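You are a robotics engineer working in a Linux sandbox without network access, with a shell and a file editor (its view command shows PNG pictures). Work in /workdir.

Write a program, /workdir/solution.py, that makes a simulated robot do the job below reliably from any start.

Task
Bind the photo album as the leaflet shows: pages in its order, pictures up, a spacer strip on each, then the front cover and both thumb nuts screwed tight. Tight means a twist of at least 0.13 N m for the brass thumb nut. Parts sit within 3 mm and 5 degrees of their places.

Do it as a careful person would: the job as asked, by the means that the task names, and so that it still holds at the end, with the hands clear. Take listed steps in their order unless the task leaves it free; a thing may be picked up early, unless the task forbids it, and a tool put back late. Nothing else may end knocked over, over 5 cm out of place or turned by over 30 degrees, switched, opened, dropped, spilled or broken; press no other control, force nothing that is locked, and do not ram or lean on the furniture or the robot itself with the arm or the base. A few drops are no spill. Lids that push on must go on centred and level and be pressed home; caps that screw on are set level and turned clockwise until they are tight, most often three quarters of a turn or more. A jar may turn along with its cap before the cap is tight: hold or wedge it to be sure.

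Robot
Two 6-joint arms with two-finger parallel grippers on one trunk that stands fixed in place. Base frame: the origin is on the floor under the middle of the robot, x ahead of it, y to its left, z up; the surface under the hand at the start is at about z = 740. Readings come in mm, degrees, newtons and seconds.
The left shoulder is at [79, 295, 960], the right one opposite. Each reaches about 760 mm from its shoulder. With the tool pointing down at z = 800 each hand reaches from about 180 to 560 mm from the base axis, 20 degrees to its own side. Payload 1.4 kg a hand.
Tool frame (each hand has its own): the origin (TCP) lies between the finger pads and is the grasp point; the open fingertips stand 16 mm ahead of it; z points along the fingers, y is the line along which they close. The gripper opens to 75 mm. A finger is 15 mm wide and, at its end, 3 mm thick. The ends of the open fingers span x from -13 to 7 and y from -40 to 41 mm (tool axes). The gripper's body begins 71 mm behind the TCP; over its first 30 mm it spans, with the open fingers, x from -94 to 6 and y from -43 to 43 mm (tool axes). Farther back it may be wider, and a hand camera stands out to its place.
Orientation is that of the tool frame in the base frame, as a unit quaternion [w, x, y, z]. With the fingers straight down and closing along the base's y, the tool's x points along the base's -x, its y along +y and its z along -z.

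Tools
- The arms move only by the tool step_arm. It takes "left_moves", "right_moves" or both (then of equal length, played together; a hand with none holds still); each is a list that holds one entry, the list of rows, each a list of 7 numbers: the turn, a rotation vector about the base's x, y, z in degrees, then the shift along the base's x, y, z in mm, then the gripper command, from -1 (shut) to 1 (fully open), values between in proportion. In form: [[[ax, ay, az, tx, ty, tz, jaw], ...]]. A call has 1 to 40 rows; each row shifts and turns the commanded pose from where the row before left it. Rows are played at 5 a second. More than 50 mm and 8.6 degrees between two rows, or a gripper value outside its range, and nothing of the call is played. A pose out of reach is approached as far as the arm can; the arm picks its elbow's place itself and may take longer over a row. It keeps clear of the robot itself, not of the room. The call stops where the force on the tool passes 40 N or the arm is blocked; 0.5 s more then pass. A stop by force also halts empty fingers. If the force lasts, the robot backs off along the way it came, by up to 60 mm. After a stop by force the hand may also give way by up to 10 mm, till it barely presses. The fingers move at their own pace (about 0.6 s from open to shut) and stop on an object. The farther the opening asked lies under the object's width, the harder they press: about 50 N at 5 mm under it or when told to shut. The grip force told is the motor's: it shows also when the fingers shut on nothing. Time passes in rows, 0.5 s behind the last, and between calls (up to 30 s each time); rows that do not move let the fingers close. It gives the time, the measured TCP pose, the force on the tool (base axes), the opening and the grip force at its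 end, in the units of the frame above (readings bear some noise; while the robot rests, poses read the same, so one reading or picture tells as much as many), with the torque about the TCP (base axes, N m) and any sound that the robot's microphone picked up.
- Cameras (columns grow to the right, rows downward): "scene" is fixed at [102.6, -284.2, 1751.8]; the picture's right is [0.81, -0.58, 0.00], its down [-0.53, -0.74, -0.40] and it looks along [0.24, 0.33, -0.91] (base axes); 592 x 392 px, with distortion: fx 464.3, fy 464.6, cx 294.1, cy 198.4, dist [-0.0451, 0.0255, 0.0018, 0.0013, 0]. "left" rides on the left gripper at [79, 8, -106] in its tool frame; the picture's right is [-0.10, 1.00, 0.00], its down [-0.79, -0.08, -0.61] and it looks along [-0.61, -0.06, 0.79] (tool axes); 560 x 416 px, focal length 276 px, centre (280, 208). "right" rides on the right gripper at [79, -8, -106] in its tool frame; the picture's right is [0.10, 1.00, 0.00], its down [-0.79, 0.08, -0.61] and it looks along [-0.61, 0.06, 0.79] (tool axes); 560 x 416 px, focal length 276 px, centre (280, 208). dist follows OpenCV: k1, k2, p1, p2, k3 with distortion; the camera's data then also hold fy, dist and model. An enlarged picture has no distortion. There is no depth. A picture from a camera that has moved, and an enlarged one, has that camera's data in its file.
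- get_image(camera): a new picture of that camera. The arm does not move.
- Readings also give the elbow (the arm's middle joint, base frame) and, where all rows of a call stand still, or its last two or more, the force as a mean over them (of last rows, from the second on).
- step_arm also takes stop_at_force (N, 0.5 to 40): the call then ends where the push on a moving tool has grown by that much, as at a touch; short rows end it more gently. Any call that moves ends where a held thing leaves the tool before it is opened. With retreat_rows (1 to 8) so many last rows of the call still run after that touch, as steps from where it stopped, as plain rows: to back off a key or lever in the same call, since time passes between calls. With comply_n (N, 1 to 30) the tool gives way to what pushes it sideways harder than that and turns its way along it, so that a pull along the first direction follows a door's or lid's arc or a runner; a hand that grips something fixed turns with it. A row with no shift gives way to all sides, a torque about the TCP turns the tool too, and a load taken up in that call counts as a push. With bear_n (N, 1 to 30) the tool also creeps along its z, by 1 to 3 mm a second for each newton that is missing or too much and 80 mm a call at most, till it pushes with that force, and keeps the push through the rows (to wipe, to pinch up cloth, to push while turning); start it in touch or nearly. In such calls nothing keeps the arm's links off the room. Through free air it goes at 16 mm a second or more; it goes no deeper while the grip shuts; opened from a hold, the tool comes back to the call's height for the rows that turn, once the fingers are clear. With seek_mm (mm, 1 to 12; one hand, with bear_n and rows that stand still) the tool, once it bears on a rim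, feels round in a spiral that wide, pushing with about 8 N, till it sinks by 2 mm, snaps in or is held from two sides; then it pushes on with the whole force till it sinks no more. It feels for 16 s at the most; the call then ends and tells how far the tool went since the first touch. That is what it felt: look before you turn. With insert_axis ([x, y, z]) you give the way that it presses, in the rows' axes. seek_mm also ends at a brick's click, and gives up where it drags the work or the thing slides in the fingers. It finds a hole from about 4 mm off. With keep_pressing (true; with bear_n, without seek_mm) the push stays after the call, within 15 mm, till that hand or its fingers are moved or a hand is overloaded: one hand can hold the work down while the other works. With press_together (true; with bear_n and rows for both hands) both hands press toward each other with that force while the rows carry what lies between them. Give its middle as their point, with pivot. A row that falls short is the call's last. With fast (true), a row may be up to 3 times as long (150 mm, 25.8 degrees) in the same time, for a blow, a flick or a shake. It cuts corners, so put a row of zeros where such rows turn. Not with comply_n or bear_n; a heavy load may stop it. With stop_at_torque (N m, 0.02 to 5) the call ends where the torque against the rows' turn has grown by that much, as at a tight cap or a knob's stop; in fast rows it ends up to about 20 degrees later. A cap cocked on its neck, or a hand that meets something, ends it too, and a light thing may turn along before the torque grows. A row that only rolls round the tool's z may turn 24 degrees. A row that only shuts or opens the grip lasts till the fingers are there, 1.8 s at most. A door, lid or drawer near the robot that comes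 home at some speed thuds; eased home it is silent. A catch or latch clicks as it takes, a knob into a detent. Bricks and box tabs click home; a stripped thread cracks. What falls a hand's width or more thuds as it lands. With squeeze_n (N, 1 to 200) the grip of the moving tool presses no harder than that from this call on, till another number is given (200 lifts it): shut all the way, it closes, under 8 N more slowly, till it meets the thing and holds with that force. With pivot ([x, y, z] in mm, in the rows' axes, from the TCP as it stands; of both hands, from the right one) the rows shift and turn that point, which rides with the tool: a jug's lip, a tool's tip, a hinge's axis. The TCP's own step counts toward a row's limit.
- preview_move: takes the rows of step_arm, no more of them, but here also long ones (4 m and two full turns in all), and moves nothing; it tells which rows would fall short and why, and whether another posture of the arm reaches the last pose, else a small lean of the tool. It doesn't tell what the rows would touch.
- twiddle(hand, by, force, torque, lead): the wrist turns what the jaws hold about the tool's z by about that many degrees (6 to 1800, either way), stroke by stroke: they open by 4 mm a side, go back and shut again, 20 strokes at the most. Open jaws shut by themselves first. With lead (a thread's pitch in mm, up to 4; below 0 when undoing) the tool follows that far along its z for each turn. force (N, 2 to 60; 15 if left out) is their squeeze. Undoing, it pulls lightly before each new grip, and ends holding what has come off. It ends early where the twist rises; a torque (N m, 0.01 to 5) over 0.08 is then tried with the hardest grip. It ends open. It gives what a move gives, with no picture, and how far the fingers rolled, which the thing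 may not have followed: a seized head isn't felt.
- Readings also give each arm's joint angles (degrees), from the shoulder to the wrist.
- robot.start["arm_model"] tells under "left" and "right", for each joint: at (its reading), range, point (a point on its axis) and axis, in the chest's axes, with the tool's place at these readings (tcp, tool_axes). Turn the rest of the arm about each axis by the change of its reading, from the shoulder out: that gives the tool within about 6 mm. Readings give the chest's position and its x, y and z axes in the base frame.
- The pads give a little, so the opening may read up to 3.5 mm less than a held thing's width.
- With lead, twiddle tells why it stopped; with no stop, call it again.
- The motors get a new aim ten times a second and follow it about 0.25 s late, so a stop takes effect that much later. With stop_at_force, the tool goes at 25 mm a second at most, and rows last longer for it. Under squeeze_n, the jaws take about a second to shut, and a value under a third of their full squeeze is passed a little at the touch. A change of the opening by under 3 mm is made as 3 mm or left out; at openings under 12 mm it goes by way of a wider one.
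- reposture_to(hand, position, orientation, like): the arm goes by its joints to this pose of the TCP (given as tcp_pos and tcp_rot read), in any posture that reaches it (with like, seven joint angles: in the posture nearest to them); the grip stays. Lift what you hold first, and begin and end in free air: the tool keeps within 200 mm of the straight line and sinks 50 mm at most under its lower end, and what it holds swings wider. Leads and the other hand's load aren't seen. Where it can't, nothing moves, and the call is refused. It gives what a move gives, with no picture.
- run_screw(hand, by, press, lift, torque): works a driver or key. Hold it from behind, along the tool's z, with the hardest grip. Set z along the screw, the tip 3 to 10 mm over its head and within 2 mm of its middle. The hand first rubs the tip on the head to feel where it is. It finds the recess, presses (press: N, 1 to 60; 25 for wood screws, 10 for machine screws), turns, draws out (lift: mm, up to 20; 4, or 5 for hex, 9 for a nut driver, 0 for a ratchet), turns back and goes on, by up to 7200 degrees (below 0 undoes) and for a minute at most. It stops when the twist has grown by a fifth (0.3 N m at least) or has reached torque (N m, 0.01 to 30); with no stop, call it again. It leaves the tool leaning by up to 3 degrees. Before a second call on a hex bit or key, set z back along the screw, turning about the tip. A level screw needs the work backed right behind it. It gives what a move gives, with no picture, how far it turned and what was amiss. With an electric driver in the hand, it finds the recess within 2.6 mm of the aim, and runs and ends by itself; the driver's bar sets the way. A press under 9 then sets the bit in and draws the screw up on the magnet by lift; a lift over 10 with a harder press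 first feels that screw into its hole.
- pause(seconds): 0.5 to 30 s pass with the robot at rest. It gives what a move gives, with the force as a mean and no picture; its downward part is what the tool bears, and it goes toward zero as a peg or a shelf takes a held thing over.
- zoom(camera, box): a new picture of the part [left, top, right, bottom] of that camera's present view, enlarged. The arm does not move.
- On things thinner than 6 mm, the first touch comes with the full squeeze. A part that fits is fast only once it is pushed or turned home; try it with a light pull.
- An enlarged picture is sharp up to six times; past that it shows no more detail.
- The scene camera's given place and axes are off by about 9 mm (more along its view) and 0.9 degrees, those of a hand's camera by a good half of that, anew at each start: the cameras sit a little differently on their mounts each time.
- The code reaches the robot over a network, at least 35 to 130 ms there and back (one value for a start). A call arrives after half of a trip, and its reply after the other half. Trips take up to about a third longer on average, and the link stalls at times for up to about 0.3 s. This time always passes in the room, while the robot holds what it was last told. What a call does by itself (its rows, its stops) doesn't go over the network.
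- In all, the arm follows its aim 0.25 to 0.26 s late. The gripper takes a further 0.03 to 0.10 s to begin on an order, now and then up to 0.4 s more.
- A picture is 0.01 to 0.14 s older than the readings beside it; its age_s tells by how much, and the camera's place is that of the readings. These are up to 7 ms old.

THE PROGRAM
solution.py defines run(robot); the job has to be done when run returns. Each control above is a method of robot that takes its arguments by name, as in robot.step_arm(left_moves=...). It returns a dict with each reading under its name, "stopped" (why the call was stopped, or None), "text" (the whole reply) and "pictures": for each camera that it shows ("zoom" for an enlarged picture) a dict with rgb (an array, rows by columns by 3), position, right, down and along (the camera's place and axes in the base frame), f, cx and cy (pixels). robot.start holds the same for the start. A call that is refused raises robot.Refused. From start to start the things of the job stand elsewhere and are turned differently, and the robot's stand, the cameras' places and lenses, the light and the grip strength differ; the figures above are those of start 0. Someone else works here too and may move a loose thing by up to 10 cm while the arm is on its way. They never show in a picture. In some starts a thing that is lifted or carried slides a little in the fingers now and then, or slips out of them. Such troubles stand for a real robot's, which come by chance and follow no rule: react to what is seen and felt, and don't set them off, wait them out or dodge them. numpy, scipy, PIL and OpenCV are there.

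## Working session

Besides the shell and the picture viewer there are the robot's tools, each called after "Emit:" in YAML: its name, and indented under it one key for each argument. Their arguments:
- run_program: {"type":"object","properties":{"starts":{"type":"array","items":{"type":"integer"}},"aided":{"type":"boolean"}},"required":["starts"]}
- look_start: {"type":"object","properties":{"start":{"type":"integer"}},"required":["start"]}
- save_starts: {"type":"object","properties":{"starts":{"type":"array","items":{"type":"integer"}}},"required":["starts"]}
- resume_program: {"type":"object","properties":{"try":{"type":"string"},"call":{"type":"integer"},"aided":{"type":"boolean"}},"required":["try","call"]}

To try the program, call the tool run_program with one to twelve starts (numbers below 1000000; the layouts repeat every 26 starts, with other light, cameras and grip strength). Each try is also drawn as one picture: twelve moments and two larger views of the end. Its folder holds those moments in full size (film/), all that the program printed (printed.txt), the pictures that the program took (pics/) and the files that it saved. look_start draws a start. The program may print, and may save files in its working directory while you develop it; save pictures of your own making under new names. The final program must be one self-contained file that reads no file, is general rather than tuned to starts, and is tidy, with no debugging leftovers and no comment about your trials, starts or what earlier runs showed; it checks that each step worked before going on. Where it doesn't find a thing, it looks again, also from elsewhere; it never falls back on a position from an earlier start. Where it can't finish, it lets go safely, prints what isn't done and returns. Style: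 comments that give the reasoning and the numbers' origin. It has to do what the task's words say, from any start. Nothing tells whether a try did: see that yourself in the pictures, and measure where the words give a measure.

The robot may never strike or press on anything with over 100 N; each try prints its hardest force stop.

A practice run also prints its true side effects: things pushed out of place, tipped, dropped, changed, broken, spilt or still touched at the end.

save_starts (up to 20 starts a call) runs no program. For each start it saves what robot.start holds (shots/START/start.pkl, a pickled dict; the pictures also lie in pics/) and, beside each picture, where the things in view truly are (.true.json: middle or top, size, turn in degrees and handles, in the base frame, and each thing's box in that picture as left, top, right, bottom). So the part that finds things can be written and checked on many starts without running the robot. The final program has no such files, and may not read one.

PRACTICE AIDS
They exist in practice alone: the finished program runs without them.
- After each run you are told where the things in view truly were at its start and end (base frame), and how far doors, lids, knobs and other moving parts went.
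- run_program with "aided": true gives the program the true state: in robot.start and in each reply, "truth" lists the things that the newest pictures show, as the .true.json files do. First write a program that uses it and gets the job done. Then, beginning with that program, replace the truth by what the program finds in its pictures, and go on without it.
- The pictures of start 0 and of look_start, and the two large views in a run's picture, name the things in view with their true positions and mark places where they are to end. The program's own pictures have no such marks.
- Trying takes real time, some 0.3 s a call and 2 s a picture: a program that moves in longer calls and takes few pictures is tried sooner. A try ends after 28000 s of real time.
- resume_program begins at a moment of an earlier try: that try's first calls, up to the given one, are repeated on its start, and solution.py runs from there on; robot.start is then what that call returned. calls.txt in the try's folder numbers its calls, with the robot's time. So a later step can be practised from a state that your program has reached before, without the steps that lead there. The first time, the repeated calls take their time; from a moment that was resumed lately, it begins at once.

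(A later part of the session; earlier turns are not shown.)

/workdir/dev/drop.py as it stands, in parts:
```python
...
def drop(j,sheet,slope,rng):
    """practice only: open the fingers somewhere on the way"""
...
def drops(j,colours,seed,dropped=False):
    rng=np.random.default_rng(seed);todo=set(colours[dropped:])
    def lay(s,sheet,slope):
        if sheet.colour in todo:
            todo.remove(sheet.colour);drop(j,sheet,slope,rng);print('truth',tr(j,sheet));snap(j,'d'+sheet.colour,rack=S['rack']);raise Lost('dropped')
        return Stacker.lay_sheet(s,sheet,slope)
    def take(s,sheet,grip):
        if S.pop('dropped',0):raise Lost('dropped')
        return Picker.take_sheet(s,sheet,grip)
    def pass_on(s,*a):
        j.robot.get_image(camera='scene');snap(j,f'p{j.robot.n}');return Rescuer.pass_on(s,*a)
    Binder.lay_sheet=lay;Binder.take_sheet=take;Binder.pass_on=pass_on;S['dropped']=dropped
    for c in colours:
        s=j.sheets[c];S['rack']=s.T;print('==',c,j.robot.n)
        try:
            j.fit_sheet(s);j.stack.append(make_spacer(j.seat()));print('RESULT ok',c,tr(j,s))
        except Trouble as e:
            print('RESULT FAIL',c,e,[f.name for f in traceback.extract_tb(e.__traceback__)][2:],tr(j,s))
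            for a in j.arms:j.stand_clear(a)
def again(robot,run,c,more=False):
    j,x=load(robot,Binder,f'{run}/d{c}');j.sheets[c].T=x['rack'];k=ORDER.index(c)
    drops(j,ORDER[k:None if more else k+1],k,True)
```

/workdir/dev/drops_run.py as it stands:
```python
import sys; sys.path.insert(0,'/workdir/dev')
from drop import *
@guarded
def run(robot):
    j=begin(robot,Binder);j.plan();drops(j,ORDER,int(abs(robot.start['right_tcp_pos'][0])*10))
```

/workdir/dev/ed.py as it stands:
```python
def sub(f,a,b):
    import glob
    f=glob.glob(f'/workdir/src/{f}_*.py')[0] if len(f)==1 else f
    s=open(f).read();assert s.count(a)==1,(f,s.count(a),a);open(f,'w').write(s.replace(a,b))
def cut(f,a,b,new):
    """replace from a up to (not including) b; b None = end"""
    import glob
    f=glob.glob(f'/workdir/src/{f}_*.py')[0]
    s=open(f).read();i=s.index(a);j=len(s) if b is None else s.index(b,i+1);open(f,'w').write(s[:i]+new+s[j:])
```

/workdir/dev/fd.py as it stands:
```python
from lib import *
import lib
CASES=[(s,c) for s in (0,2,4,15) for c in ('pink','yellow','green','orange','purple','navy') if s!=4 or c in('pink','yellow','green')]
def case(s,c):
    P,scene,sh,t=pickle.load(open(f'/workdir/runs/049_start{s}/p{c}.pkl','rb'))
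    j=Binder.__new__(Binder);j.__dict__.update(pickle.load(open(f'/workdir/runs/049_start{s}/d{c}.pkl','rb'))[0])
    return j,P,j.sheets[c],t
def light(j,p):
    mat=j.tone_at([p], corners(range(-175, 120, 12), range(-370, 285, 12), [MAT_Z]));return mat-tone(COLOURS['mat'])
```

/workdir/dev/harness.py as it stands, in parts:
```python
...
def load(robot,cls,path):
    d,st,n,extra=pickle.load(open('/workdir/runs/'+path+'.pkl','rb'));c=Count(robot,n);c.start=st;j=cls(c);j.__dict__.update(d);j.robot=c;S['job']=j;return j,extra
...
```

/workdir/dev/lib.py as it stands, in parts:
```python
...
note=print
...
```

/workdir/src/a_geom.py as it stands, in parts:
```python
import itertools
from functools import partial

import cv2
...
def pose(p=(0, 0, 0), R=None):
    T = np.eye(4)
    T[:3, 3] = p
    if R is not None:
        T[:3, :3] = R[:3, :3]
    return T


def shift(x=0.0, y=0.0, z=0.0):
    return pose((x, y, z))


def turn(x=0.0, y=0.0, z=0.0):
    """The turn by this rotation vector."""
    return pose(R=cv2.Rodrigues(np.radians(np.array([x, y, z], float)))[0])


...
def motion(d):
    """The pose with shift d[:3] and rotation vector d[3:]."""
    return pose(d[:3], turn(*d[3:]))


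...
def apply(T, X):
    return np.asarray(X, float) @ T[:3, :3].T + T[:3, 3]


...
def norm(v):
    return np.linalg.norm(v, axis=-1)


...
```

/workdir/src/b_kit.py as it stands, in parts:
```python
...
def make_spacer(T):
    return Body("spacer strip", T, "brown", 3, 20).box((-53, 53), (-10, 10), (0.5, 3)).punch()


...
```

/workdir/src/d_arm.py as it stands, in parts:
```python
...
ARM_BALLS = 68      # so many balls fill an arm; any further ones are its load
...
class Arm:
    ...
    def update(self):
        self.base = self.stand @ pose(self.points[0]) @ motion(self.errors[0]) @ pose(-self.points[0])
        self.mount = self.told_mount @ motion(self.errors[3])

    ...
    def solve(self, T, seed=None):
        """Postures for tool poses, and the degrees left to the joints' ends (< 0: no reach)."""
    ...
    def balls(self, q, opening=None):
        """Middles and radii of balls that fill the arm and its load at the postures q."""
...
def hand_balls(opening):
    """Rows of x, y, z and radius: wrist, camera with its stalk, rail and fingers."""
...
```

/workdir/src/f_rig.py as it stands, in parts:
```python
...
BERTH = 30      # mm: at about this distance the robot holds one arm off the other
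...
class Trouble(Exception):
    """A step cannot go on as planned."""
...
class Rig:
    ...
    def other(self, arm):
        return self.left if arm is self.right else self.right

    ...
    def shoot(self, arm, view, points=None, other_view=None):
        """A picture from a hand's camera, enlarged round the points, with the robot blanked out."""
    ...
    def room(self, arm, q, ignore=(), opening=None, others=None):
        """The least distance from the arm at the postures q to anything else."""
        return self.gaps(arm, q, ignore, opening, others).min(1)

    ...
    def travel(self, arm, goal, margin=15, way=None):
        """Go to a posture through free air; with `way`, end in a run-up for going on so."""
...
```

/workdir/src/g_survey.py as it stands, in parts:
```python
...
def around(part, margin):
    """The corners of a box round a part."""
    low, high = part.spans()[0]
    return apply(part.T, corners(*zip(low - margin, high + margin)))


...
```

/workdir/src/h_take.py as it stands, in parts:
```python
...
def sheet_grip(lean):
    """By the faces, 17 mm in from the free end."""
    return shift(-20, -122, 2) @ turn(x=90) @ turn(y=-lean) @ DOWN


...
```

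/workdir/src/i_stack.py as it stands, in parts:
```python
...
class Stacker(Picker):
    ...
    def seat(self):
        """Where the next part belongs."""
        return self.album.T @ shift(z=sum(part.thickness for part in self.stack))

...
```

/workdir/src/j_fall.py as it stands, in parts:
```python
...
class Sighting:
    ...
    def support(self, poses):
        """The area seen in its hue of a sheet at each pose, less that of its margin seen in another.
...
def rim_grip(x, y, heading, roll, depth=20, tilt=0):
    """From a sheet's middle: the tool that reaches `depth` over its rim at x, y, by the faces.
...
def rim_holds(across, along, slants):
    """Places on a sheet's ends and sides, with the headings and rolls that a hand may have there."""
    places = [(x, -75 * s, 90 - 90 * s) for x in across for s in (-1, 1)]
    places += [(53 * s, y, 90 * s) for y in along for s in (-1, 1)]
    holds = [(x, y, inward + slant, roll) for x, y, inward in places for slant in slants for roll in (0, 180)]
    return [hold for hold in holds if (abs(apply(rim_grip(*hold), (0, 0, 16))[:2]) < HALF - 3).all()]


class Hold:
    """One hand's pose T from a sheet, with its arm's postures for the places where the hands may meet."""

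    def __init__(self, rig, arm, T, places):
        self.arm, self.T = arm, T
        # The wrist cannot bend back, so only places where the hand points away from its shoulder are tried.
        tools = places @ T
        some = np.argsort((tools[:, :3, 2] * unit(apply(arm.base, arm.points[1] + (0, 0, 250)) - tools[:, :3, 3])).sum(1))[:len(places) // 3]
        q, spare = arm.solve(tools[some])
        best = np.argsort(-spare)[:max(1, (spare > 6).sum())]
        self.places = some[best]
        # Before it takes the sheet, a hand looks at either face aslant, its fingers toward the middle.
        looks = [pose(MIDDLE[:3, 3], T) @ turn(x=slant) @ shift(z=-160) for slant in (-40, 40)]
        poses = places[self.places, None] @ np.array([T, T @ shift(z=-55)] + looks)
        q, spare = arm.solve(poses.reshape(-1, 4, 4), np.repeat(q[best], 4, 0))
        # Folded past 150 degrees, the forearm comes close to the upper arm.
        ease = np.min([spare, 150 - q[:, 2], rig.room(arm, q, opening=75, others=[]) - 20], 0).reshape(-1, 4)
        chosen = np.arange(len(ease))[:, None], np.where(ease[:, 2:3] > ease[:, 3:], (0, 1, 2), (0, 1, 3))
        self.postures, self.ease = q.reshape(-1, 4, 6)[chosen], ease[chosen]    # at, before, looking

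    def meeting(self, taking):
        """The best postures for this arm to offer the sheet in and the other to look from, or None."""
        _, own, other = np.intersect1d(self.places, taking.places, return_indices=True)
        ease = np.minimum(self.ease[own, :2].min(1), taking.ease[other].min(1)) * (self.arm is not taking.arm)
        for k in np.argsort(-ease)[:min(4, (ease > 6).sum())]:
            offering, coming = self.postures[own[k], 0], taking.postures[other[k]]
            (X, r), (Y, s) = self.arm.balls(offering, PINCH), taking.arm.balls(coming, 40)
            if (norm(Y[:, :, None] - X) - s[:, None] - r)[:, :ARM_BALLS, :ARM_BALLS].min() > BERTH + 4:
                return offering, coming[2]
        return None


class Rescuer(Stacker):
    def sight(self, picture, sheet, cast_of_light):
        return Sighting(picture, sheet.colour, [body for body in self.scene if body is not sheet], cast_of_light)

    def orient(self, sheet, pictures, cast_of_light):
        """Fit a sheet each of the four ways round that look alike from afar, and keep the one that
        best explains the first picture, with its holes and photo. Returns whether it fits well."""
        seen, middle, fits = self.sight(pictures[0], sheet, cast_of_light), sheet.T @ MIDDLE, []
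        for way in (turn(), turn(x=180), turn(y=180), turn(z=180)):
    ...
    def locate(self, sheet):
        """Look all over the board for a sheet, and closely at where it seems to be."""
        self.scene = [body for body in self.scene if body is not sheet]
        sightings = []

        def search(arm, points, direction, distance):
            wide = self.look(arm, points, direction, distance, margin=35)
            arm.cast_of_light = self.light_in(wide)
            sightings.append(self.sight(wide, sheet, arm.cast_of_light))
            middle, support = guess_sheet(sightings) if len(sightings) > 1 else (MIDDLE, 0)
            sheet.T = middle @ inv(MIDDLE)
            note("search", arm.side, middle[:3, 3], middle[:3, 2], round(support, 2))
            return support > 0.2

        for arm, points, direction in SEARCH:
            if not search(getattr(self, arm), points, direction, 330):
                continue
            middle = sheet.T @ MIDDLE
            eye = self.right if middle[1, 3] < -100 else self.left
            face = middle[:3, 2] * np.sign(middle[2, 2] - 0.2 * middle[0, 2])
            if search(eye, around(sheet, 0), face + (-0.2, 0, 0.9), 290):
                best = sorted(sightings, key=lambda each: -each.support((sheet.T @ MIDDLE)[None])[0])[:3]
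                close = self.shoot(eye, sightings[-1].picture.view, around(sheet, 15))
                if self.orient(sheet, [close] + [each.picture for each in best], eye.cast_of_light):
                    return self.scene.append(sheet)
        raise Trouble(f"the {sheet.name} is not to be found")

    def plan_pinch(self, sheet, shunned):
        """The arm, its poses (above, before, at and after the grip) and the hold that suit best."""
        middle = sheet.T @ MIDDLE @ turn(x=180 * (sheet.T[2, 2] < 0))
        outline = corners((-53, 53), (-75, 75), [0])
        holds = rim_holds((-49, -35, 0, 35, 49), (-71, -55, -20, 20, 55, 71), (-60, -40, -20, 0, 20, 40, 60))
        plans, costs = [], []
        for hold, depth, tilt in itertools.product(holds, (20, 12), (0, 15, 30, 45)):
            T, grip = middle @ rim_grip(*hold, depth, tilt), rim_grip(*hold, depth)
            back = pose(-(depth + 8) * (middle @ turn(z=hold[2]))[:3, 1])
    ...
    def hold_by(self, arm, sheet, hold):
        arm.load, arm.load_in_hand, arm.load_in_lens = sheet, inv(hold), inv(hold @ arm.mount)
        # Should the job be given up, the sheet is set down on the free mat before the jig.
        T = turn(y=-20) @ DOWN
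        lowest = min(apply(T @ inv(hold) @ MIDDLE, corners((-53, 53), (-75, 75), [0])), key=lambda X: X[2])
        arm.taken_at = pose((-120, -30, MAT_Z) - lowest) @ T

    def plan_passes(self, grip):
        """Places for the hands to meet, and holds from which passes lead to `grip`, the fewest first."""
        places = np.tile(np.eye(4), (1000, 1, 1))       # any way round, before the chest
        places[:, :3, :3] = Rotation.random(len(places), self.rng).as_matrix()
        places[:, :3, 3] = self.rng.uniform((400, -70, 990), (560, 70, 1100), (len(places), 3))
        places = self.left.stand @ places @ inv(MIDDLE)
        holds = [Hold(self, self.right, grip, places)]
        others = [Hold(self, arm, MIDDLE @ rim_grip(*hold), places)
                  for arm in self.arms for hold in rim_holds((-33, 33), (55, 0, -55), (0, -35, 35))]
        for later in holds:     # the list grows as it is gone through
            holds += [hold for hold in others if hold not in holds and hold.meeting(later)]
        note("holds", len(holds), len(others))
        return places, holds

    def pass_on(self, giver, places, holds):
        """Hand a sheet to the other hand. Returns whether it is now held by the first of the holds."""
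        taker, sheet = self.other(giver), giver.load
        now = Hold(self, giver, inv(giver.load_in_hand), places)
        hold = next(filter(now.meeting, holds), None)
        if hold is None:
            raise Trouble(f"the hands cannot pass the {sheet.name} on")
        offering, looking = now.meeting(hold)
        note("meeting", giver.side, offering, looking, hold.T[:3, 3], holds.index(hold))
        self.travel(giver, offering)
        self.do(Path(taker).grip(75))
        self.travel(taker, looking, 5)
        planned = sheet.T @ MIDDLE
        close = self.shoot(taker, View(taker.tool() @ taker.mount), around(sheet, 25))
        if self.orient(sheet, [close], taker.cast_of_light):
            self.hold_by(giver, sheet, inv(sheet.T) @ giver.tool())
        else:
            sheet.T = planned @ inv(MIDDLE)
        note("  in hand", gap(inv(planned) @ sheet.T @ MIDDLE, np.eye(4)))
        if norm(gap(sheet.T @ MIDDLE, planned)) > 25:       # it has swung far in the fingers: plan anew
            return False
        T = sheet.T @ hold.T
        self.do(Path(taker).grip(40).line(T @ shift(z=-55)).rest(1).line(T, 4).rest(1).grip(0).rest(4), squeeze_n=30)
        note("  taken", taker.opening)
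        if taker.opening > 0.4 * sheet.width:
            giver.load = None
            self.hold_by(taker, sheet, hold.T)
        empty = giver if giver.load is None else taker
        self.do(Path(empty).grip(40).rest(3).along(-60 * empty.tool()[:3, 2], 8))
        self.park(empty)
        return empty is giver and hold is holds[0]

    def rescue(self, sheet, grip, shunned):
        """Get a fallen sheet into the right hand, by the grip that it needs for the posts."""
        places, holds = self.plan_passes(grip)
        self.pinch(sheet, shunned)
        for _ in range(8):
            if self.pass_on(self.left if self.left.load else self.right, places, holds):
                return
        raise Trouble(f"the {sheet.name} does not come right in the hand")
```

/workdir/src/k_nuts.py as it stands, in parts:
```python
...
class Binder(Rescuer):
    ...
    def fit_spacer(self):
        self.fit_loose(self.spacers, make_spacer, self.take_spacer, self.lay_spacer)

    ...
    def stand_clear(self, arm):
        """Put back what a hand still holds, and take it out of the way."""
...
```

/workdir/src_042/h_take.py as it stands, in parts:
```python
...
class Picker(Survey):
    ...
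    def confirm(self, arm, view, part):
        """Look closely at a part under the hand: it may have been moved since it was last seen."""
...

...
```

```bash
cd /workdir/dev && python - <<'E'
from ed import *
cut('j','class Hold:','class Rescuer','''class Hold:
    """One hand's pose T from a sheet's middle, with its arm's postures for places where the hands may meet."""

    def __init__(self, rig, arm, T, places):
        self.rig, self.arm, self.T, self.places = rig, arm, T, places
        self.postures, self.spare = arm.solve(places @ T)

    def shared(self, other):
        """The places that both arms reach, if the two hands leave each other room on the sheet."""
        X, r = np.split(hand_balls(40), [3], 1)
        apart = self.arm is not other.arm and (cdist(apply(self.T, X), apply(other.T, X)) - r - r.T).min() > BERTH
        return np.flatnonzero(apart & (np.minimum(self.spare, other.spare) > 6))

    def ease(self, places, seeds):
        """Postures at the sheet, just before it and looking at either face aslant, and the leeway in each."""
        looks = [pose(R=self.T) @ turn(x=slant) @ shift(z=-160) for slant in (-40, 40)]
        poses = places[:, None] @ np.array([self.T, self.T @ shift(z=-55)] + looks)
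        q, spare = self.arm.solve(poses.reshape(-1, 4, 4), np.repeat(self.postures[seeds], 4, 0))
        # Folded past 150 degrees, the forearm comes close to the upper arm.
        ease = np.min([spare, 150 - q[:, 2], self.rig.room(self.arm, q, opening=75, others=[]) - 20], 0)
        return q.reshape(-1, 4, 6), np.where(spare < 0, -30, ease).reshape(-1, 4)

    def meeting(self, taking):
        """Postures for this arm to offer the sheet in and for the other one to look from, or None.

        Few places suit both arms well, so the best ones are varied again and again.
        """
        rng, count = self.rig.rng, 200
        seeds = rng.choice(self.shared(taking), count)
        places, rows = self.places[seeds], np.arange(count)[:, None]
        for _ in range(5):
            places = places @ [motion(d) for d in rng.normal(0, (20, 20, 20, 8, 8, 8), (count, 6))]
            (offering, own), (coming, other) = self.ease(places, seeds), taking.ease(places, seeds)
            chosen = rows, np.where(other[:, 2:3] > other[:, 3:], (0, 1, 2), (0, 1, 3))
            (X, r), (Y, s) = self.arm.balls(offering[:, 0], PINCH), taking.arm.balls(coming[chosen], 40)
            apart = (norm(Y[..., None, :] - X[:, None, None, :ARM_BALLS]) - s[:, None] - r[:ARM_BALLS]).min((1, 2, 3))
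            lack = np.maximum(0, 8 - np.c_[own[:, :2], other[chosen], apart - BERTH + 6]).sum(1)
            if lack.min() == 0:
                return offering[lack.argmin(), 0], coming[chosen][lack.argmin(), 2]
            best = np.argsort(lack)[:count // 10].repeat(10)
            places, seeds = places[best], seeds[best]
        return None


''')
cut('j','    def plan_passes','        self.travel(giver, offering)','''    def plan_passes(self, grip):
        """Holds from which passes between the hands lead to `grip`, those with the fewest first."""
        places = np.tile(np.eye(4), (1500, 1, 1))       # any way round, before the chest
        places[:, :3, :3] = Rotation.random(len(places), self.rng).as_matrix()
        places[:, :3, 3] = self.rng.uniform((440, -70, 980), (580, 70, 1080), (len(places), 3))
        places = self.left.stand @ places
        holds = [Hold(self, self.right, inv(MIDDLE) @ grip, places)]
        others = [Hold(self, arm, rim_grip(*hold), places)
                  for arm in self.arms for hold in rim_holds((-33, 33), (55, 0, -55), (0, -35, 35))]
        for later in holds:     # the list grows as it is gone through
            counts = {hold: len(hold.shared(later)) for hold in others if hold not in holds}
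            holds += sorted(filter(counts.get, counts), key=counts.get, reverse=True)
        note("holds", len(holds), len(others))
        return holds

    def pass_on(self, giver, holds):
        """Hand a sheet to the other hand. Returns whether it is now held by the first of the holds."""
        taker, sheet = self.other(giver), giver.load
        now = Hold(self, giver, inv(giver.load_in_hand @ MIDDLE), holds[0].places)
        for hold in holds:
            if len(now.shared(hold)) and (postures := now.meeting(hold)):
                break
        else:
            raise Trouble(f"the hands cannot pass the {sheet.name} on")
        offering, looking = postures
        note("meeting", giver.side, offering, looking, hold.T[:3, 3], holds.index(hold))
''')
sub('j','T = sheet.T @ hold.T','T = sheet.T @ MIDDLE @ hold.T')
sub('j','self.hold_by(taker, sheet, hold.T)','self.hold_by(taker, sheet, MIDDLE @ hold.T)')
sub('j','places, holds = self.plan_passes(grip)','holds = self.plan_passes(grip)')
sub('j','self.right, places, holds)','self.right, holds)')
E
cat > ps.py <<'E'
from lib import *
for run,p in(('050_start2','p99'),('050_start4','p425')):
    j=Binder.__new__(Binder);j.__dict__.update(pickle.load(open(f'/workdir/runs/{run}/{p}.pkl','rb'))[0])
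    giver=j.left if j.left.load else j.right;lih=giver.load_in_hand;giver.load=None
    t=time.time();holds=j.plan_passes(sheet_grip(22));print(time.time()-t)
    H=rim_holds((-49, -35, 0, 35, 49), (-71, -55, -20, 20, 55, 71), (-60, -40, -20, 0, 20, 40, 60))
    for n in range(12):
        t=time.time();now=Hold(j,giver,inv(lih@MIDDLE),holds[0].places) if n==0 else Hold(j,j.arms[n%2],rim_grip(*H[j.rng.integers(len(H))]),holds[0].places);out=[now.arm.side]
        for _ in range(6):
            tries=0
            for h in holds:
                if len(now.shared(h)):
                    tries+=1
                    if now.meeting(h):break
            else:out.append('none');break
            out.append((holds.index(h),tries));now=h
            if h is holds[0]:break
        print(out,round(time.time()-t))
E
python ps.py | sed -E 's/ +/ /g'; python --version
```

```text
holds 121 120
17.183974981307983
['left', (0, 1)] 1
['right', (5, 1), (0, 1)] 1
['left', (39, 1), (1, 1), (0, 1)] 2
['right', (1, 1), (0, 1)] 1
['left', (39, 1), (1, 1), (0, 1)] 1
['right', (5, 1), (0, 1)] 1
['left', (47, 1), (1, 1), (0, 1)] 2
['right', (2, 1), (0, 1)] 1
['left', (39, 1), (1, 1), (0, 1)] 1
['right', (2, 1), (0, 1)] 1
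['left', (38, 5), (1, 1), (0, 1)] 11
['right', (3, 1), (0, 1)] 1
holds 121 120
16.4796941280365
['right', (4, 1), (0, 1)] 1
['right', (13, 3), (0, 1)] 5
['left', (62, 1), (2, 1), (0, 1)] 1
['right', (1, 1), (0, 1)] 1
['left', (31, 2), (1, 1), (0, 1)] 4
['right', (2, 1), (0, 1)] 1
['left', (34, 1), (1, 1), (0, 1)] 1
['right', (18, 3), (0, 1)] 5
['left', (32, 2), (1, 1), (0, 1)] 4
['right', (2, 1), (0, 1)] 1
['left', (41, 1), (1, 1), (0, 1)] 1
['right', (1, 1), (0, 1)] 1
Python 3.13.15
```

```bash
cd /workdir/dev && python - <<'E'
from ed import *
cut('j','        for arm, points, direction in SEARCH:','    def plan_pinch','''        def confirm():
            middle = sheet.T @ MIDDLE
            eye = self.right if middle[1, 3] < -100 else self.left
            face = middle[:3, 2] * np.sign(middle[2, 2] - 0.2 * middle[0, 2])
            search(eye, around(sheet, 0), face + (-0.2, 0, 0.9), 290)
            best = sorted(sightings, key=lambda each: -each.support((sheet.T @ MIDDLE)[None])[0])[:3]
            close = self.shoot(eye, sightings[-1].picture.view, around(sheet, 15))
            return self.orient(sheet, [close] + [each.picture for each in best], eye.cast_of_light)

        for arm, points, direction in SEARCH:
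            with suppress(Trouble):         # a view that cannot be had is left out
                if search(getattr(self, arm), points, direction, 330) > 0.15 and confirm():
                    return self.scene.append(sheet)
        raise Trouble(f"the {sheet.name} is not to be found")

''')
sub('j','            return support > 0.2\n','            return support\n')
sub('a','import itertools\n','import itertools\nfrom contextlib import suppress\n')
sub('/workdir/dev/drop.py','''            for a in j.arms:j.stand_clear(a)
''','''            for a in j.arms:j.stand_clear(a)
            return
''')
sub('/workdir/dev/drop.py',"j.stack.append(make_spacer(j.seat()));","j.fit_spacer() if c!='navy' else 0;")
E
OMP_NUM_THREADS=1 timeout 560 python dry2.py 0 3 6 9 12 2>&1 | grep -v holds | sed -E 's/ +/ /g; s/([0-9])\.[0-9]+/\1/g' | cut -c1-150
```

```text
0 0 pink [ 33. -284. 804.] [-0 0 0]
 pinch 1 [0 6] 5 ((-53, -71, -30, 0), 12, 0)
 meeting right [ 32 0 116 -6 73 -96] [ 17 -1 81 53 63 -87] [49 57 0. ] 1
 meeting left [ 31 37 106 -62 84 -75] [ 36 12 60 66 101 -96] [-20. -58. 1.] 0
 t 21
3 0 orange [ 74. 34. 779.] [-0 0 -0]
 pinch 0 [298 182] 19 ((35, -75, 40, 0), 20, 0)
 meeting left [ 8 21 67 48 22 -73] [ 28 -26 141 -26 74 -33] [-33. -71. 0.] 32
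 meeting right [ 37 -5 124 -13 107 -92] [ 34 11 61 58 78 -78] [49 57 0. ] 1
 meeting left [ 32 25 70 35 108 -102] [ 4 21 70 50 25 -89] [-20. -58. 1.] 0
 t 26
6 2 pink [ 19. -230. 833.] [ 0 0 -0]
 pinch 1 [14 41] 13 ((35, -75, 0, 180), 20, 15)
 meeting right [ 18 22 121 -51 51 -86 ] [18 12 69 54 78 80] [-49. 55. 0.] 2
 meeting left [ 24 14 125 -47 83 -95] [17 10 76 41 67 76] [-20. -58. 1.] 0
 t 20
9 2 navy [ -54. -170. 772.] [-0 0 0]
 pinch 1 [ 17 222] 16 ((35, -75, 0, 0), 20, 15)
 meeting right [ 1 28 88 9 43 69] [ 26 24 59 53 65 -80] [-49. 55. 0.] 2
 meeting left [ 22 5 123 -23 78 -100] [20 4 86 38 70 94] [-20. -58. 1.] 0
 t 21
12 4 green [ 22. -222. 820.] [ 0 0 -0]
 pinch 1 [18 96] 18 ((53, -71, 70, 180), 20, 0)
 meeting right [ 6 16 133 -63 26 -94] [20 17 67 43 65 64] [-49 -2 0. ] 6
 meeting left [ 23 3 118 -15 61 -99] [15 17 64 50 58 81] [-20. -58. 1.] 0
 t 24
```

```bash
cd /workdir && cp dev/drops_run.py solution.py
```

```text
(no output)
```

Emit:
run_program:
  starts: [4,0,15,8]
  aided: true

```text
start 4: the program ran to its end; ended at 1221 s after 391 calls; force stops 0; side effects: none; picture: runs/051_start4/film.png
truly, at the start (base frame, mm): pink album page middle [530.0, -216.0, 826.0], turned 90.0 degrees; brown spacer strip middle [505.0, 300.0, 760.0], turned -90.0 degrees; yellow album page middle [380.0, -146.0, 826.0], turned 90.0 degrees; brown spacer strip middle [505.0, 240.0, 760.0], turned -90.0 degrees; green album page middle [530.0, -286.0, 826.0], turned 90.0 degrees; brown spacer strip middle [505.0, 180.0, 760.0], turned -90.0 degrees; orange album page middle [530.0, -146.0, 826.0], turned 90.0 degrees; brown spacer strip middle [370.0, 305.0, 760.0], turned -90.0 degrees; purple album page middle [380.0,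 -216.0, 826.0], turned 90.0 degrees; brown spacer strip middle [370.0, 250.0, 760.0], turned -90.0 degrees; album front cover middle [380.0, -290.0, 826.0], turned -48.0 degrees; brass thumb nut middle [355.0, 185.0, 752.0], turned 90.0 degrees; brass thumb nut middle [373.0, 125.0, 752.0], turned 110.0 degrees; album back cover middle [485.0, 45.0, 802.0], turned -90.0 degrees; bookbinding project board middle [455.0, 0.0, 762.0], turned -90.0 degrees; keepsake box middle [465.0, -735.0, 755.0], turned -90.0 degrees
truly, at the end (base frame, mm): pink album page middle [484.0, 44.0, 787.0], turned -90.0 degrees; brown spacer strip middle [505.0, 300.0, 760.0], turned -90.0 degrees; yellow album page middle [485.0, 44.0, 792.0], turned -90.0 degrees; brown spacer strip middle [505.0, 240.0, 760.0], turned -90.0 degrees; green album page middle [599.0, -339.0, 750.0], turned -97.0 degrees; brown spacer strip middle [505.0, 180.0, 760.0], turned -90.0 degrees; orange album page middle [530.0, -146.0, 826.0], turned 90.0 degrees; purple album page middle [380.0, -216.0, 826.0], turned 90.0 degrees; brown spacer strip middle [484.0, 109.0, 793.0], turned -90.0 degrees; album front cover middle [380.0, -290.0, 826.0], turned -3.0 degrees; brass thumb nut middle [355.0, 185.0, 752.0], turned 90.0 degrees; brass thumb nut middle [373.0, 125.0, 752.0], turned 110.0 degrees; keepsake box middle [465.0, -735.0, 755.0], turned -90.0 degrees; folded red t-shirt middle [500.0, -737.0, 775.0], turned -89.0 degrees

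start 0: the program ran to its end; ended at 1297 s after 433 calls; force stops 0; side effects: none; picture: runs/051_start0/film.png
truly, at the start (base frame, mm): pink album page middle [480.0, -216.0, 826.0], turned 90.0 degrees; brown spacer strip middle [455.0, 300.0, 760.0], turned -90.0 degrees; yellow album page middle [330.0, -146.0, 826.0], turned 90.0 degrees; brown spacer strip middle [455.0, 240.0, 760.0], turned -90.0 degrees; green album page middle [480.0, -286.0, 826.0], turned 90.0 degrees; brown spacer strip middle [455.0, 180.0, 760.0], turned -90.0 degrees; orange album page middle [480.0, -146.0, 826.0], turned 90.0 degrees; brown spacer strip middle [320.0, 305.0, 760.0], turned -90.0 degrees; purple album page middle [330.0, -216.0, 826.0], turned 90.0 degrees; brown spacer strip middle [320.0, 250.0, 760.0], turned -90.0 degrees; album front cover middle [330.0, -290.0, 826.0], turned -51.0 degrees; brass thumb nut middle [304.0, 193.0, 752.0], turned 75.0 degrees; brass thumb nut middle [293.0, 138.0, 752.0], turned -109.0 degrees; album back cover middle [435.0, 45.0, 802.0], turned -90.0 degrees; bookbinding project board middle [405.0, 0.0, 762.0], turned -90.0 degrees; keepsake box middle [415.0, -735.0, 755.0], turned -90.0 degrees
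truly, at the end (base frame, mm): pink album page middle [437.0, 41.0, 787.0], turned -90.0 degrees; brown spacer strip middle [436.0, 104.0, 798.0], turned -90.0 degrees; yellow album page middle [436.0, 40.0, 792.0], turned -90.0 degrees; brown spacer strip middle [456.0, 236.0, 760.0], turned -90.0 degrees; green album page middle [436.0, 40.0, 797.0], turned -90.0 degrees; brown spacer strip middle [456.0, 176.0, 760.0], turned -92.0 degrees; orange album page middle [439.0, -63.0, 785.0], turned -104.0 degrees; purple album page middle [332.0, -220.0, 826.0], turned 90.0 degrees; album front cover middle [332.0, -295.0, 826.0], turned 57.0 degrees; brass thumb nut middle [305.0, 189.0, 752.0], turned 75.0 degrees; brass thumb nut middle [294.0, 134.0, 752.0], turned -109.0 degrees; folded red t-shirt middle [450.0, -737.0, 775.0], turned -89.0 degrees; keepsake box middle [415.0, -735.0, 755.0], turned -90.0 degrees; folded green t-shirt middle [458.0, -736.0, 754.0], turned -91.0 degrees

start 15: the program ran to its end; ended at 368 s after 121 calls; force stops 0; side effects: none; picture: runs/051_start15/film.png
truly, at the start (base frame, mm): pink album page middle [530.0, -165.0, 826.0], turned 90.0 degrees; brown spacer strip middle [505.0, 350.0, 760.0], turned -90.0 degrees; yellow album page middle [380.0, -96.0, 826.0], turned 90.0 degrees; brown spacer strip middle [505.0, 290.0, 760.0], turned -90.0 degrees; green album page middle [530.0, -235.0, 826.0], turned 90.0 degrees; brown spacer strip middle [505.0, 230.0, 760.0], turned -90.0 degrees; orange album page middle [530.0, -95.0, 826.0], turned 90.0 degrees; brown spacer strip middle [370.0, 355.0, 760.0], turned -90.0 degrees; purple album page middle [380.0, -166.0, 826.0], turned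 90.0 degrees; brown spacer strip middle [370.0, 300.0, 760.0], turned -90.0 degrees; album front cover middle [380.0, -240.0, 826.0], turned -50.0 degrees; brass thumb nut middle [355.0, 235.0, 752.0], turned 90.0 degrees; brass thumb nut middle [355.0, 175.0, 752.0], turned 90.0 degrees; album back cover middle [485.0, 95.0, 802.0], turned -90.0 degrees; bookbinding project board middle [455.0, 50.0, 762.0], turned -90.0 degrees; keepsake box middle [465.0, -685.0, 755.0], turned -90.0 degrees
truly, at the end (base frame, mm): pink album page middle [610.0, 31.0, 749.0], turned 96.0 degrees; brown spacer strip middle [505.0, 350.0, 760.0], turned -90.0 degrees; yellow album page middle [380.0, -95.0, 826.0], turned 90.0 degrees; brown spacer strip middle [505.0, 290.0, 760.0], turned -90.0 degrees; green album page middle [530.0, -235.0, 826.0], turned 90.0 degrees; brown spacer strip middle [505.0, 230.0, 760.0], turned -90.0 degrees; orange album page middle [530.0, -95.0, 826.0], turned 90.0 degrees; brown spacer strip middle [370.0, 355.0, 760.0], turned -90.0 degrees; purple album page middle [380.0, -165.0, 826.0], turned 90.0 degrees; brown spacer strip middle [370.0, 300.0, 760.0], turned -90.0 degrees; album front cover middle [380.0, -240.0, 826.0], turned -15.0 degrees; brass thumb nut middle [355.0, 235.0, 752.0], turned 90.0 degrees; brass thumb nut middle [355.0, 175.0, 752.0], turned 90.0 degrees; keepsake box middle [465.0, -685.0, 755.0], turned -90.0 degrees; folded red t-shirt middle [501.0, -687.0, 775.0], turned -89.0 degrees; folded green t-shirt middle [508.0, -686.0, 754.0], turned -91.0 degrees

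start 8: the program ran to its end; ended at 1039 s after 356 calls; force stops 0; side effects: none; picture: runs/051_start8/film.png
truly, at the start (base frame, mm): pink album page middle [580.0, -315.0, 826.0], turned 90.0 degrees; brown spacer strip middle [555.0, 200.0, 760.0], turned -90.0 degrees; yellow album page middle [430.0, -246.0, 826.0], turned 90.0 degrees; brown spacer strip middle [555.0, 140.0, 760.0], turned -90.0 degrees; green album page middle [580.0, -385.0, 826.0], turned 90.0 degrees; brown spacer strip middle [555.0, 80.0, 760.0], turned -90.0 degrees; orange album page middle [580.0, -245.0, 826.0], turned 90.0 degrees; brown spacer strip middle [420.0, 205.0, 760.0], turned -90.0 degrees; purple album page middle [430.0, -316.0, 826.0], turned 90.0 degrees; brown spacer strip middle [420.0, 150.0, 760.0], turned -90.0 degrees; album front cover middle [430.0, -390.0, 826.0], turned -50.0 degrees; brass thumb nut middle [405.0, 85.0, 752.0], turned 90.0 degrees; brass thumb nut middle [405.0, 25.0, 752.0], turned 90.0 degrees
truly, at the end (base frame, mm): pink album page middle [533.0, -55.0, 787.0], turned -90.0 degrees; brown spacer strip middle [555.0, 201.0, 760.0], turned -90.0 degrees; yellow album page middle [535.0, -54.0, 792.0], turned -89.0 degrees; brown spacer strip middle [555.0, 141.0, 760.0], turned -90.0 degrees; green album page middle [456.0, -154.0, 776.0], turned -13.0 degrees; brown spacer strip middle [555.0, 81.0, 760.0], turned -90.0 degrees; orange album page middle [579.0, -245.0, 826.0], turned 90.0 degrees; purple album page middle [426.0, -315.0, 826.0], turned 90.0 degrees; brown spacer strip middle [534.0, 10.0, 793.0], turned -89.0 degrees; album front cover middle [429.0, -389.0, 826.0], turned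 3.0 degrees; brass thumb nut middle [405.0, 86.0, 752.0], turned 90.0 degrees; brass thumb nut middle [405.0, 26.0, 752.0], turned 90.0 degrees
```

```bash
cd /workdir && cp sol_047.py solution.py; dev/D 051_start4 051_start0 051_start15 051_start8 | grep -v -e 'grip miss' -e ' sink' -e '-64 1' -e '^meeting' | cut -c1-150
```

```text
## 051_start4
== pink 52
DROP pink page .03 [9 -262 948]
truth [[515, -181, 834], 92, 119]
search right [27 -226 836] [-.03 -.87 .5] .39
search right [28 -227 836] [-.03 -.86 .51] 1
 orient [.708, .56, 1, .976, 1, .838, .662, .63]
pinch 0 [19 64] 14 ((-53, 71, -150, 180), 12, 0)
pinched .8 [-1 -.44 .52 -.02 .18 -.09]
raised .8
 orient [.335, .643, .752, .137, .78, .341, .147, .272]
 in hand [-. . -. . . -.]
 taken 4
 orient [1, .764, .771, .847, .83, .958, 1, .516]
 in hand [-7 4 -.23 -.29 -.47 .89]
 taken 3
 orient [.454, .84, .874, .441, .946, .5, .394, .72]
 in hand [. . -. . . -.]
 taken 4
RESULT ok pink [[485, 44, 787], -90, 0]
== yellow 177
DROP yellow page .15 [-69 -131 955]
truth [[451, -13, 792], 84, 180]
search right [-85 -104 867] [.97 .24 -.07] .29
search right [-33 -55 786] [-. .01 1.] .38
 orient [.74, .538, 1, .986, 1, .848, .73, .653]
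pinch 0 [119 46] 14 ((-53, -55, -130, 180), 20, 30)
pinched .0 [-.16 -2 .65 .17 .09 -.31]
Looking again, as the yellow page has left the fingers.
search right [84 97 872] [.14 .86 .5] .0
search left [-58 -59 862] [-.81 -.07 .58] .3
search left [-26 -56 786] [-. .03 1.] .7
 orient [.588, .456, 1, .939, 1, .733, .659, .594]
pinch 1 [117 58] 14 ((-53, 55, -50, 0), 20, 15)
pinched .9 [-.28 1 1 -.22 .04 .2]
raised .8
 orient [1, .835, .398, .744, .395, .738, .987, .613]
 in hand [18 -7 .22 -.52 -.1 -5]
 taken 3
 orient [1, .831, .758, .87, .81, .971, 1, .687]
 in hand [-.55 1 -2 1 -.24 -.28]
 taken 4
RESULT ok yellow [[485, 44, 792], -90, 0]
== green 296
DROP green page .07 [13 -312 975]
truth [[512, -330, 763], -92, 16]
search right [29 -374 759] [-.01 -.24 .97] .31
search right [27 -373 762] [-.01 -.25 .97] 1
 orient [1, .962, 1, .836, 1, .99, .824, .566]
pinch 1 [0 1] 1 ((-53, -20, -70, 0), 12, 45)
! short ['stopped in row 33 (right hand): the held thing left the tool; the commanded pose is now the measured one']
pinched .3 [.41 .62 -.22 .22 -.15 .07]
Looking again, as the green page has left the fingers.
search right [50 -371 762] [.04 -.27 .96] .32
search right [49 -370 762] [.06 -.26 .96] .76
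 orient [1, .966, 1, .862, 1, .992, .859, .64]
pinch 1 [0 3] 5 ((-53, 55, -50, 0), 20, 30)
pinched .0 [.7 .24 -.04 .13 -.09 .02]
Looking again, as the green page has left the fingers.
search right [67 -371 760] [-.02 -.25 .97] .4
search right [66 -370 763] [.01 -.26 .96] .9
 orient [1, .963, 1, .845, 1, .991, .791, .518]
pinch 1 [0 3] 5 ((-53, 20, -50, 0), 12, 45)
pinched .0 [-.45 .8 .62 .01 .23 .06]
Looking again, as the green page has left the fingers.
search right [99 -379 758] [.31 -. .95] .27
search right [96 -367 786] [.14 .16 .98] .83
 orient [.573, .232, .697, .302, .678, .303, .501, .216]
search left [101 -379 757] [.29 -.02 .96] .96
search right [101 -378 756] [.3 -.02 .95] 1
 orient [1, .98, 1, .745, 1, .989, .846, .611]
pinch 1 [0 48] 12 ((53, 20, 50, 180), 20, 45)
pinched .0 [.97 -1 .36 -.03 .03 -.13]
Looking again, as the green page has left the fingers.
search right [116 -383 748] [-.02 -.11 .99] .27
search right [115 -382 749] [-.01 -.1 1.] .99
 orient [1, .962, .871, .621, 1, .975, .864, .562]
pinch 0 [0 0] -inf ((-49, 75, 180, 0), 20, 0)
RESULT FAIL green neither hand can get hold of the green page where it lies ['rescue', 'pinch', 'plan_pinch'] [[599, -339, 750], -97, 5]
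## 051_start0
== pink 52
DROP pink page .04 [4 -263 960]
truth [[460, -165, 819], 90, 106]
search right [22 -211 823] [-.01 -.96 .28] .35
search right [24 -211 821] [-.01 -.96 .29] 1
 orient [.613, .482, 1, .971, 1, .504, .635, .556]
pinch 1 [10 63] 19 ((-53, 71, -150, 180), 20, 0)
pinched 3 [.37 -1 .44 .13 .07 -.3]
raised 3
 orient [1, .846, .837, .859, .859, .897, 1, .62]
 in hand [2 -2 -.89 -1 .67 .04]
 taken 3
 orient [1, .955, .468, .39, .616, .556, 1, .624]
 in hand [-7 3 -.83 .44 -2 -.95]
 taken 4
RESULT ok pink [[435, 45, 787], -90, 0]
== yellow 154
! call 161 heard: thud
DROP yellow page .54 [-5 2 1019]
truth [[444, 152, 800], 81, 150]
search right [-193 -102 874] [.07 .79 .61] .0
search left [-21 49 846] [-.14 -.96 .25] .36
search left [8 110 800] [-.06 .48 .88] .65
 orient [.489, .408, 1, .823, 1, .657, .672, .512]
pinch 1 [122 100] 19 ((0, -75, -40, 0), 20, 0)
pinched 1 [.48 2 -.04 -.24 .27 -.26]
raised 1
 orient [1, .94, .678, .744, .778, .958, 1, .673]
 in hand [-6 6 -1 .49 .25 -5]
 taken 3
 orient [1, .958, .602, .502, .632, .569, 1, .877]
 in hand [2 2 -1 -.77 -.06 .05]
 taken 3
RESULT ok yellow [[435, 45, 792], -90, 0]
== green 251
DROP green page .03 [12 -329 946]
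truth [[470, -219, 790], 90, 163]
search right [34 -265 788] [-.03 -.32 .95] .67
search right [35 -266 789] [-.03 -.33 .94] 1
 orient [.552, .401, 1, .972, 1, .771, .699, .628]
pinch 0 [17 15] 10 ((-49, 75, 180, 0), 20, 0)
pinched .0 [-.12 -1 1 -.52 .11 -.1]
Looking again, as the green page has left the fingers.
search right [37 -264 789] [-.01 -.26 .96] .71
search right [36 -264 792] [.03 -.25 .97] 1
 orient [.468, .323, 1, .829, 1, .636, .61, .522]
pinch 1 [18 15] 9 ((-53, -71, -30, 0), 12, 45)
pinched 8 [.04 -3 -.14 -.03 .15 .04]
! short ['stopped in row 2 (right hand): the held thing left the tool; the commanded pose is now the measured one']
Looking again, as the green page has left the fingers.
search right [49 -265 790] [-.04 -.31 .95] .73
search right [50 -265 786] [-.05 -.3 .95] .57
 orient [.808, .392, .388, .775, .317, .634, .889, .5]
search left [49 -264 790] [-.03 -.31 .95] .65
search right [50 -264 791] [-.03 -.29 .96] 1
 orient [.492, .366, 1, .976, 1, .76, .636, .576]
pinch 1 [0 13] 6 ((35, -75, -40, 0), 12, 45)
pinched 1 [1 -1 -.26 -.15 .24 .13]
raised 1
 orient [1, .931, .863, .554, 1, .971, .823, .524]
 in hand [-7 4 -1 .66 -.41 -6]
 taken 3
 orient [1, .913, .829, .879, .877, .949, 1, .623]
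 in hand [3 3 -2 -.58 -.31 -.18]
 taken 3
RESULT ok green [[436, 40, 797], -90, 0]
== orange 390
DROP orange page .35 [11 -58 990]
truth [[439, -63, 785], -104, 25]
search right [-29 -108 830] [.02 -.39 .92] .04
search left [1 -102 783] [-.02 -.4 .92] .12
search left [2 -103 782] [-.04 -.41 .91] .14
search right [-188 231 901] [1 -.04 -.03] .0
search right [-.54 -113 782] [.06 -.33 .94] .28
search right [-221 247 887] [-1 -.06 -.04] .0
 orient [.0, .0, .0, .0, .0, .0, .0, .0]
search left [-210 223 878] [-.42 -.82 .39] .0
search right [3 -102 784] [-.02 -.42 .91] .62
search right [19 -122 753] [.1 .14 .99] .25
 orient [.897, .311, .421, .407, .458, .486, .894, .255]
RESULT FAIL orange the orange page is not to be found ['locate'] [[439, -63, 785], -104, 25]
## 051_start15
== pink 50
DROP pink page .57 [24 -125 1028]
truth [[583, 51, 768], 83, 152]
search right [-72 -130 846] [-.98 .21 -.03] .0
search left [49 -33 797] [-.71 .06 .7] .23
search left [30 -30 810] [-.58 .41 .71] .6
 orient [.707, .239, .562, .35, .64, .465, .637, .163]
search left [97 -42 770] [.45 . .89] .96
search left [97 -41 769] [.45 .01 .89] 1
 orient [.63, .534, 1, .989, 1, .813, .653, .622]
pinch 0 [84 13] 14 ((-53, -55, -110, 0), 20, 30)
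pinched .0 [-.29 -.02 -1 -.3 -.09 -.01]
Looking again, as the pink page has left the fingers.
search right [57 71 811] [.72 .05 .7] .0
search left [94 -46 768] [.24 .02 .97] .24
search left [102 -44 763] [.2 .11 .97] .99
 orient [.408, .31, 1, .888, 1, .554, .416, .355]
pinch 0 [16 0] 6 ((0, 75, 220, 180), 12, 30)
pinched .0 [-.27 -1 -.07 -.01 -.2 -.22]
Looking again, as the pink page has left the fingers.
search right [31 -72 811] [-.05 -.03 1.] .01
search left [17 -43 843] [1 -.02 -.03] .36
search left [121 -65 755] [-.05 -.08 1.] .61
 orient [.528, .451, 1, .984, 1, .79, .651, .611]
pinch 0 [0 0] -inf ((-49, 75, 180, 0), 20, 0)
RESULT FAIL pink neither hand can get hold of the pink page where it lies ['rescue', 'pinch', 'plan_pinch'] [[610, 31, 749], 96, 180]
## 051_start8
== pink 50
! call 57 heard: thud
DROP pink page .47 [19 -178 1062]
truth [[635, -125, 766], 88, 152]
search right [17 -96 865] [-.56 -.59 .59] .02
search left [58 -68 782] [-.46 .02 .89] .23
search left [57 -69 785] [-.18 .04 .98] .58
 orient [.589, .259, .893, .406, .943, .457, .533, .158]
search left [98 -70 765] [.43 .01 .9] .8
search left [92 -70 763] [.32 .04 .95] .69
 orient [.866, .377, .469, .937, .285, .565, .924, .584]
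search right [98 -70 765] [.43 .01 .9] .77
search left [99 -70 768] [.45 .01 .89] 1
 orient [.635, .53, 1, .976, 1, .804, .678, .627]
pinch 0 [11 28] 14 ((-53, -55, -130, 0), 20, 15)
pinched 1 [.02 -1 .04 -.63 -.05 .12]
raised 1
 orient [1, .864, .736, .598, .963, .948, 1, .597]
 in hand [.46 -5 -2 .42 .98 -5]
 taken 3
 orient [1, .953, .431, .365, .61, .495, 1, .873]
 in hand [-3 -2 -2 -.85 -.11 .36]
 taken 3
 orient [1, .808, .842, .881, .873, .935, 1, .621]
 in hand [.48 -.46 -.94 1 -.02 -.33]
 taken 3
RESULT ok pink [[533, -56, 787], -90, 0]
== yellow 178
DROP yellow page .02 [-107 -173 940]
truth [[439, -242, 771], -90, 0]
search right [-96 -179 769] [-.05 .06 1.] .25
search right [-96 -184 770] [.01 .06 1.] .61
 orient [1, .95, .671, .587, .868, .971, .996, .474]
pinch 0 [69 105] 14 ((0, 75, 200, 0), 20, 30)
pinched 1 [.62 -.53 .32 -.09 -.18 .12]
raised 1
 orient [1, .789, .432, .516, .779, .947, 1, .747]
 in hand [-13 .62 -1 .45 .12 -9]
 taken 3
RESULT ok yellow [[535, -55, 792], -90, 0]
== green 272
DROP green page .02 [7 -322 947]
truth [[561, -314, 786], 90, 152]
search right [26 -258 785] [-.05 -.46 .88] .53
search right [25 -258 785] [-.06 -.46 .88] 1
 orient [.618, .525, 1, .991, 1, .683, .688, .64]
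pinch 0 [24 23] 16 ((-49, 75, 200, 0), 20, 0)
pinched 3 [-.31 -1 -.04 -. .08 -.07]
raised 3
 orient [1, .882, 1, .879, 1, .949, .912, .625]
 in hand [.66 -3 -4 -1 .83 -.86]
 taken 1
 orient [1, .951, .419, .243, .589, .463, 1, .758]
 in hand [-2 1 2 .76 .24 .92]
 taken 3
 orient [1, .851, 1, .859, 1, .936, .814, .597]
 in hand [-7 -4 -4 .66 -179 -3]
 orient [1, .956, .764, .348, 1, .738, .995, .82]
 in hand [-3 -1 -1 .36 -179 .33]
 orient [1, .84, 1, .868, 1, .956, .751, .518]
 in hand [-1 .2 -1 .04 -179 .21]
 orient [1, .945, .857, .526, 1, .833, .992, .814]
 in hand [-.27 -.24 -.1 -.35 -179 .7]
 orient [1, .836, 1, .807, 1, .904, .756, .531]
 in hand [.46 .27 .54 -.42 -179 .45]
 orient [1, .935, .86, .542, 1, .83, .983, .805]
 in hand [-2 -.23 -.9 -.11 -179 .49]
RESULT FAIL green the green page does not come right in the hand ['rescue'] [[543, -31, 1077], -171, 13]
```

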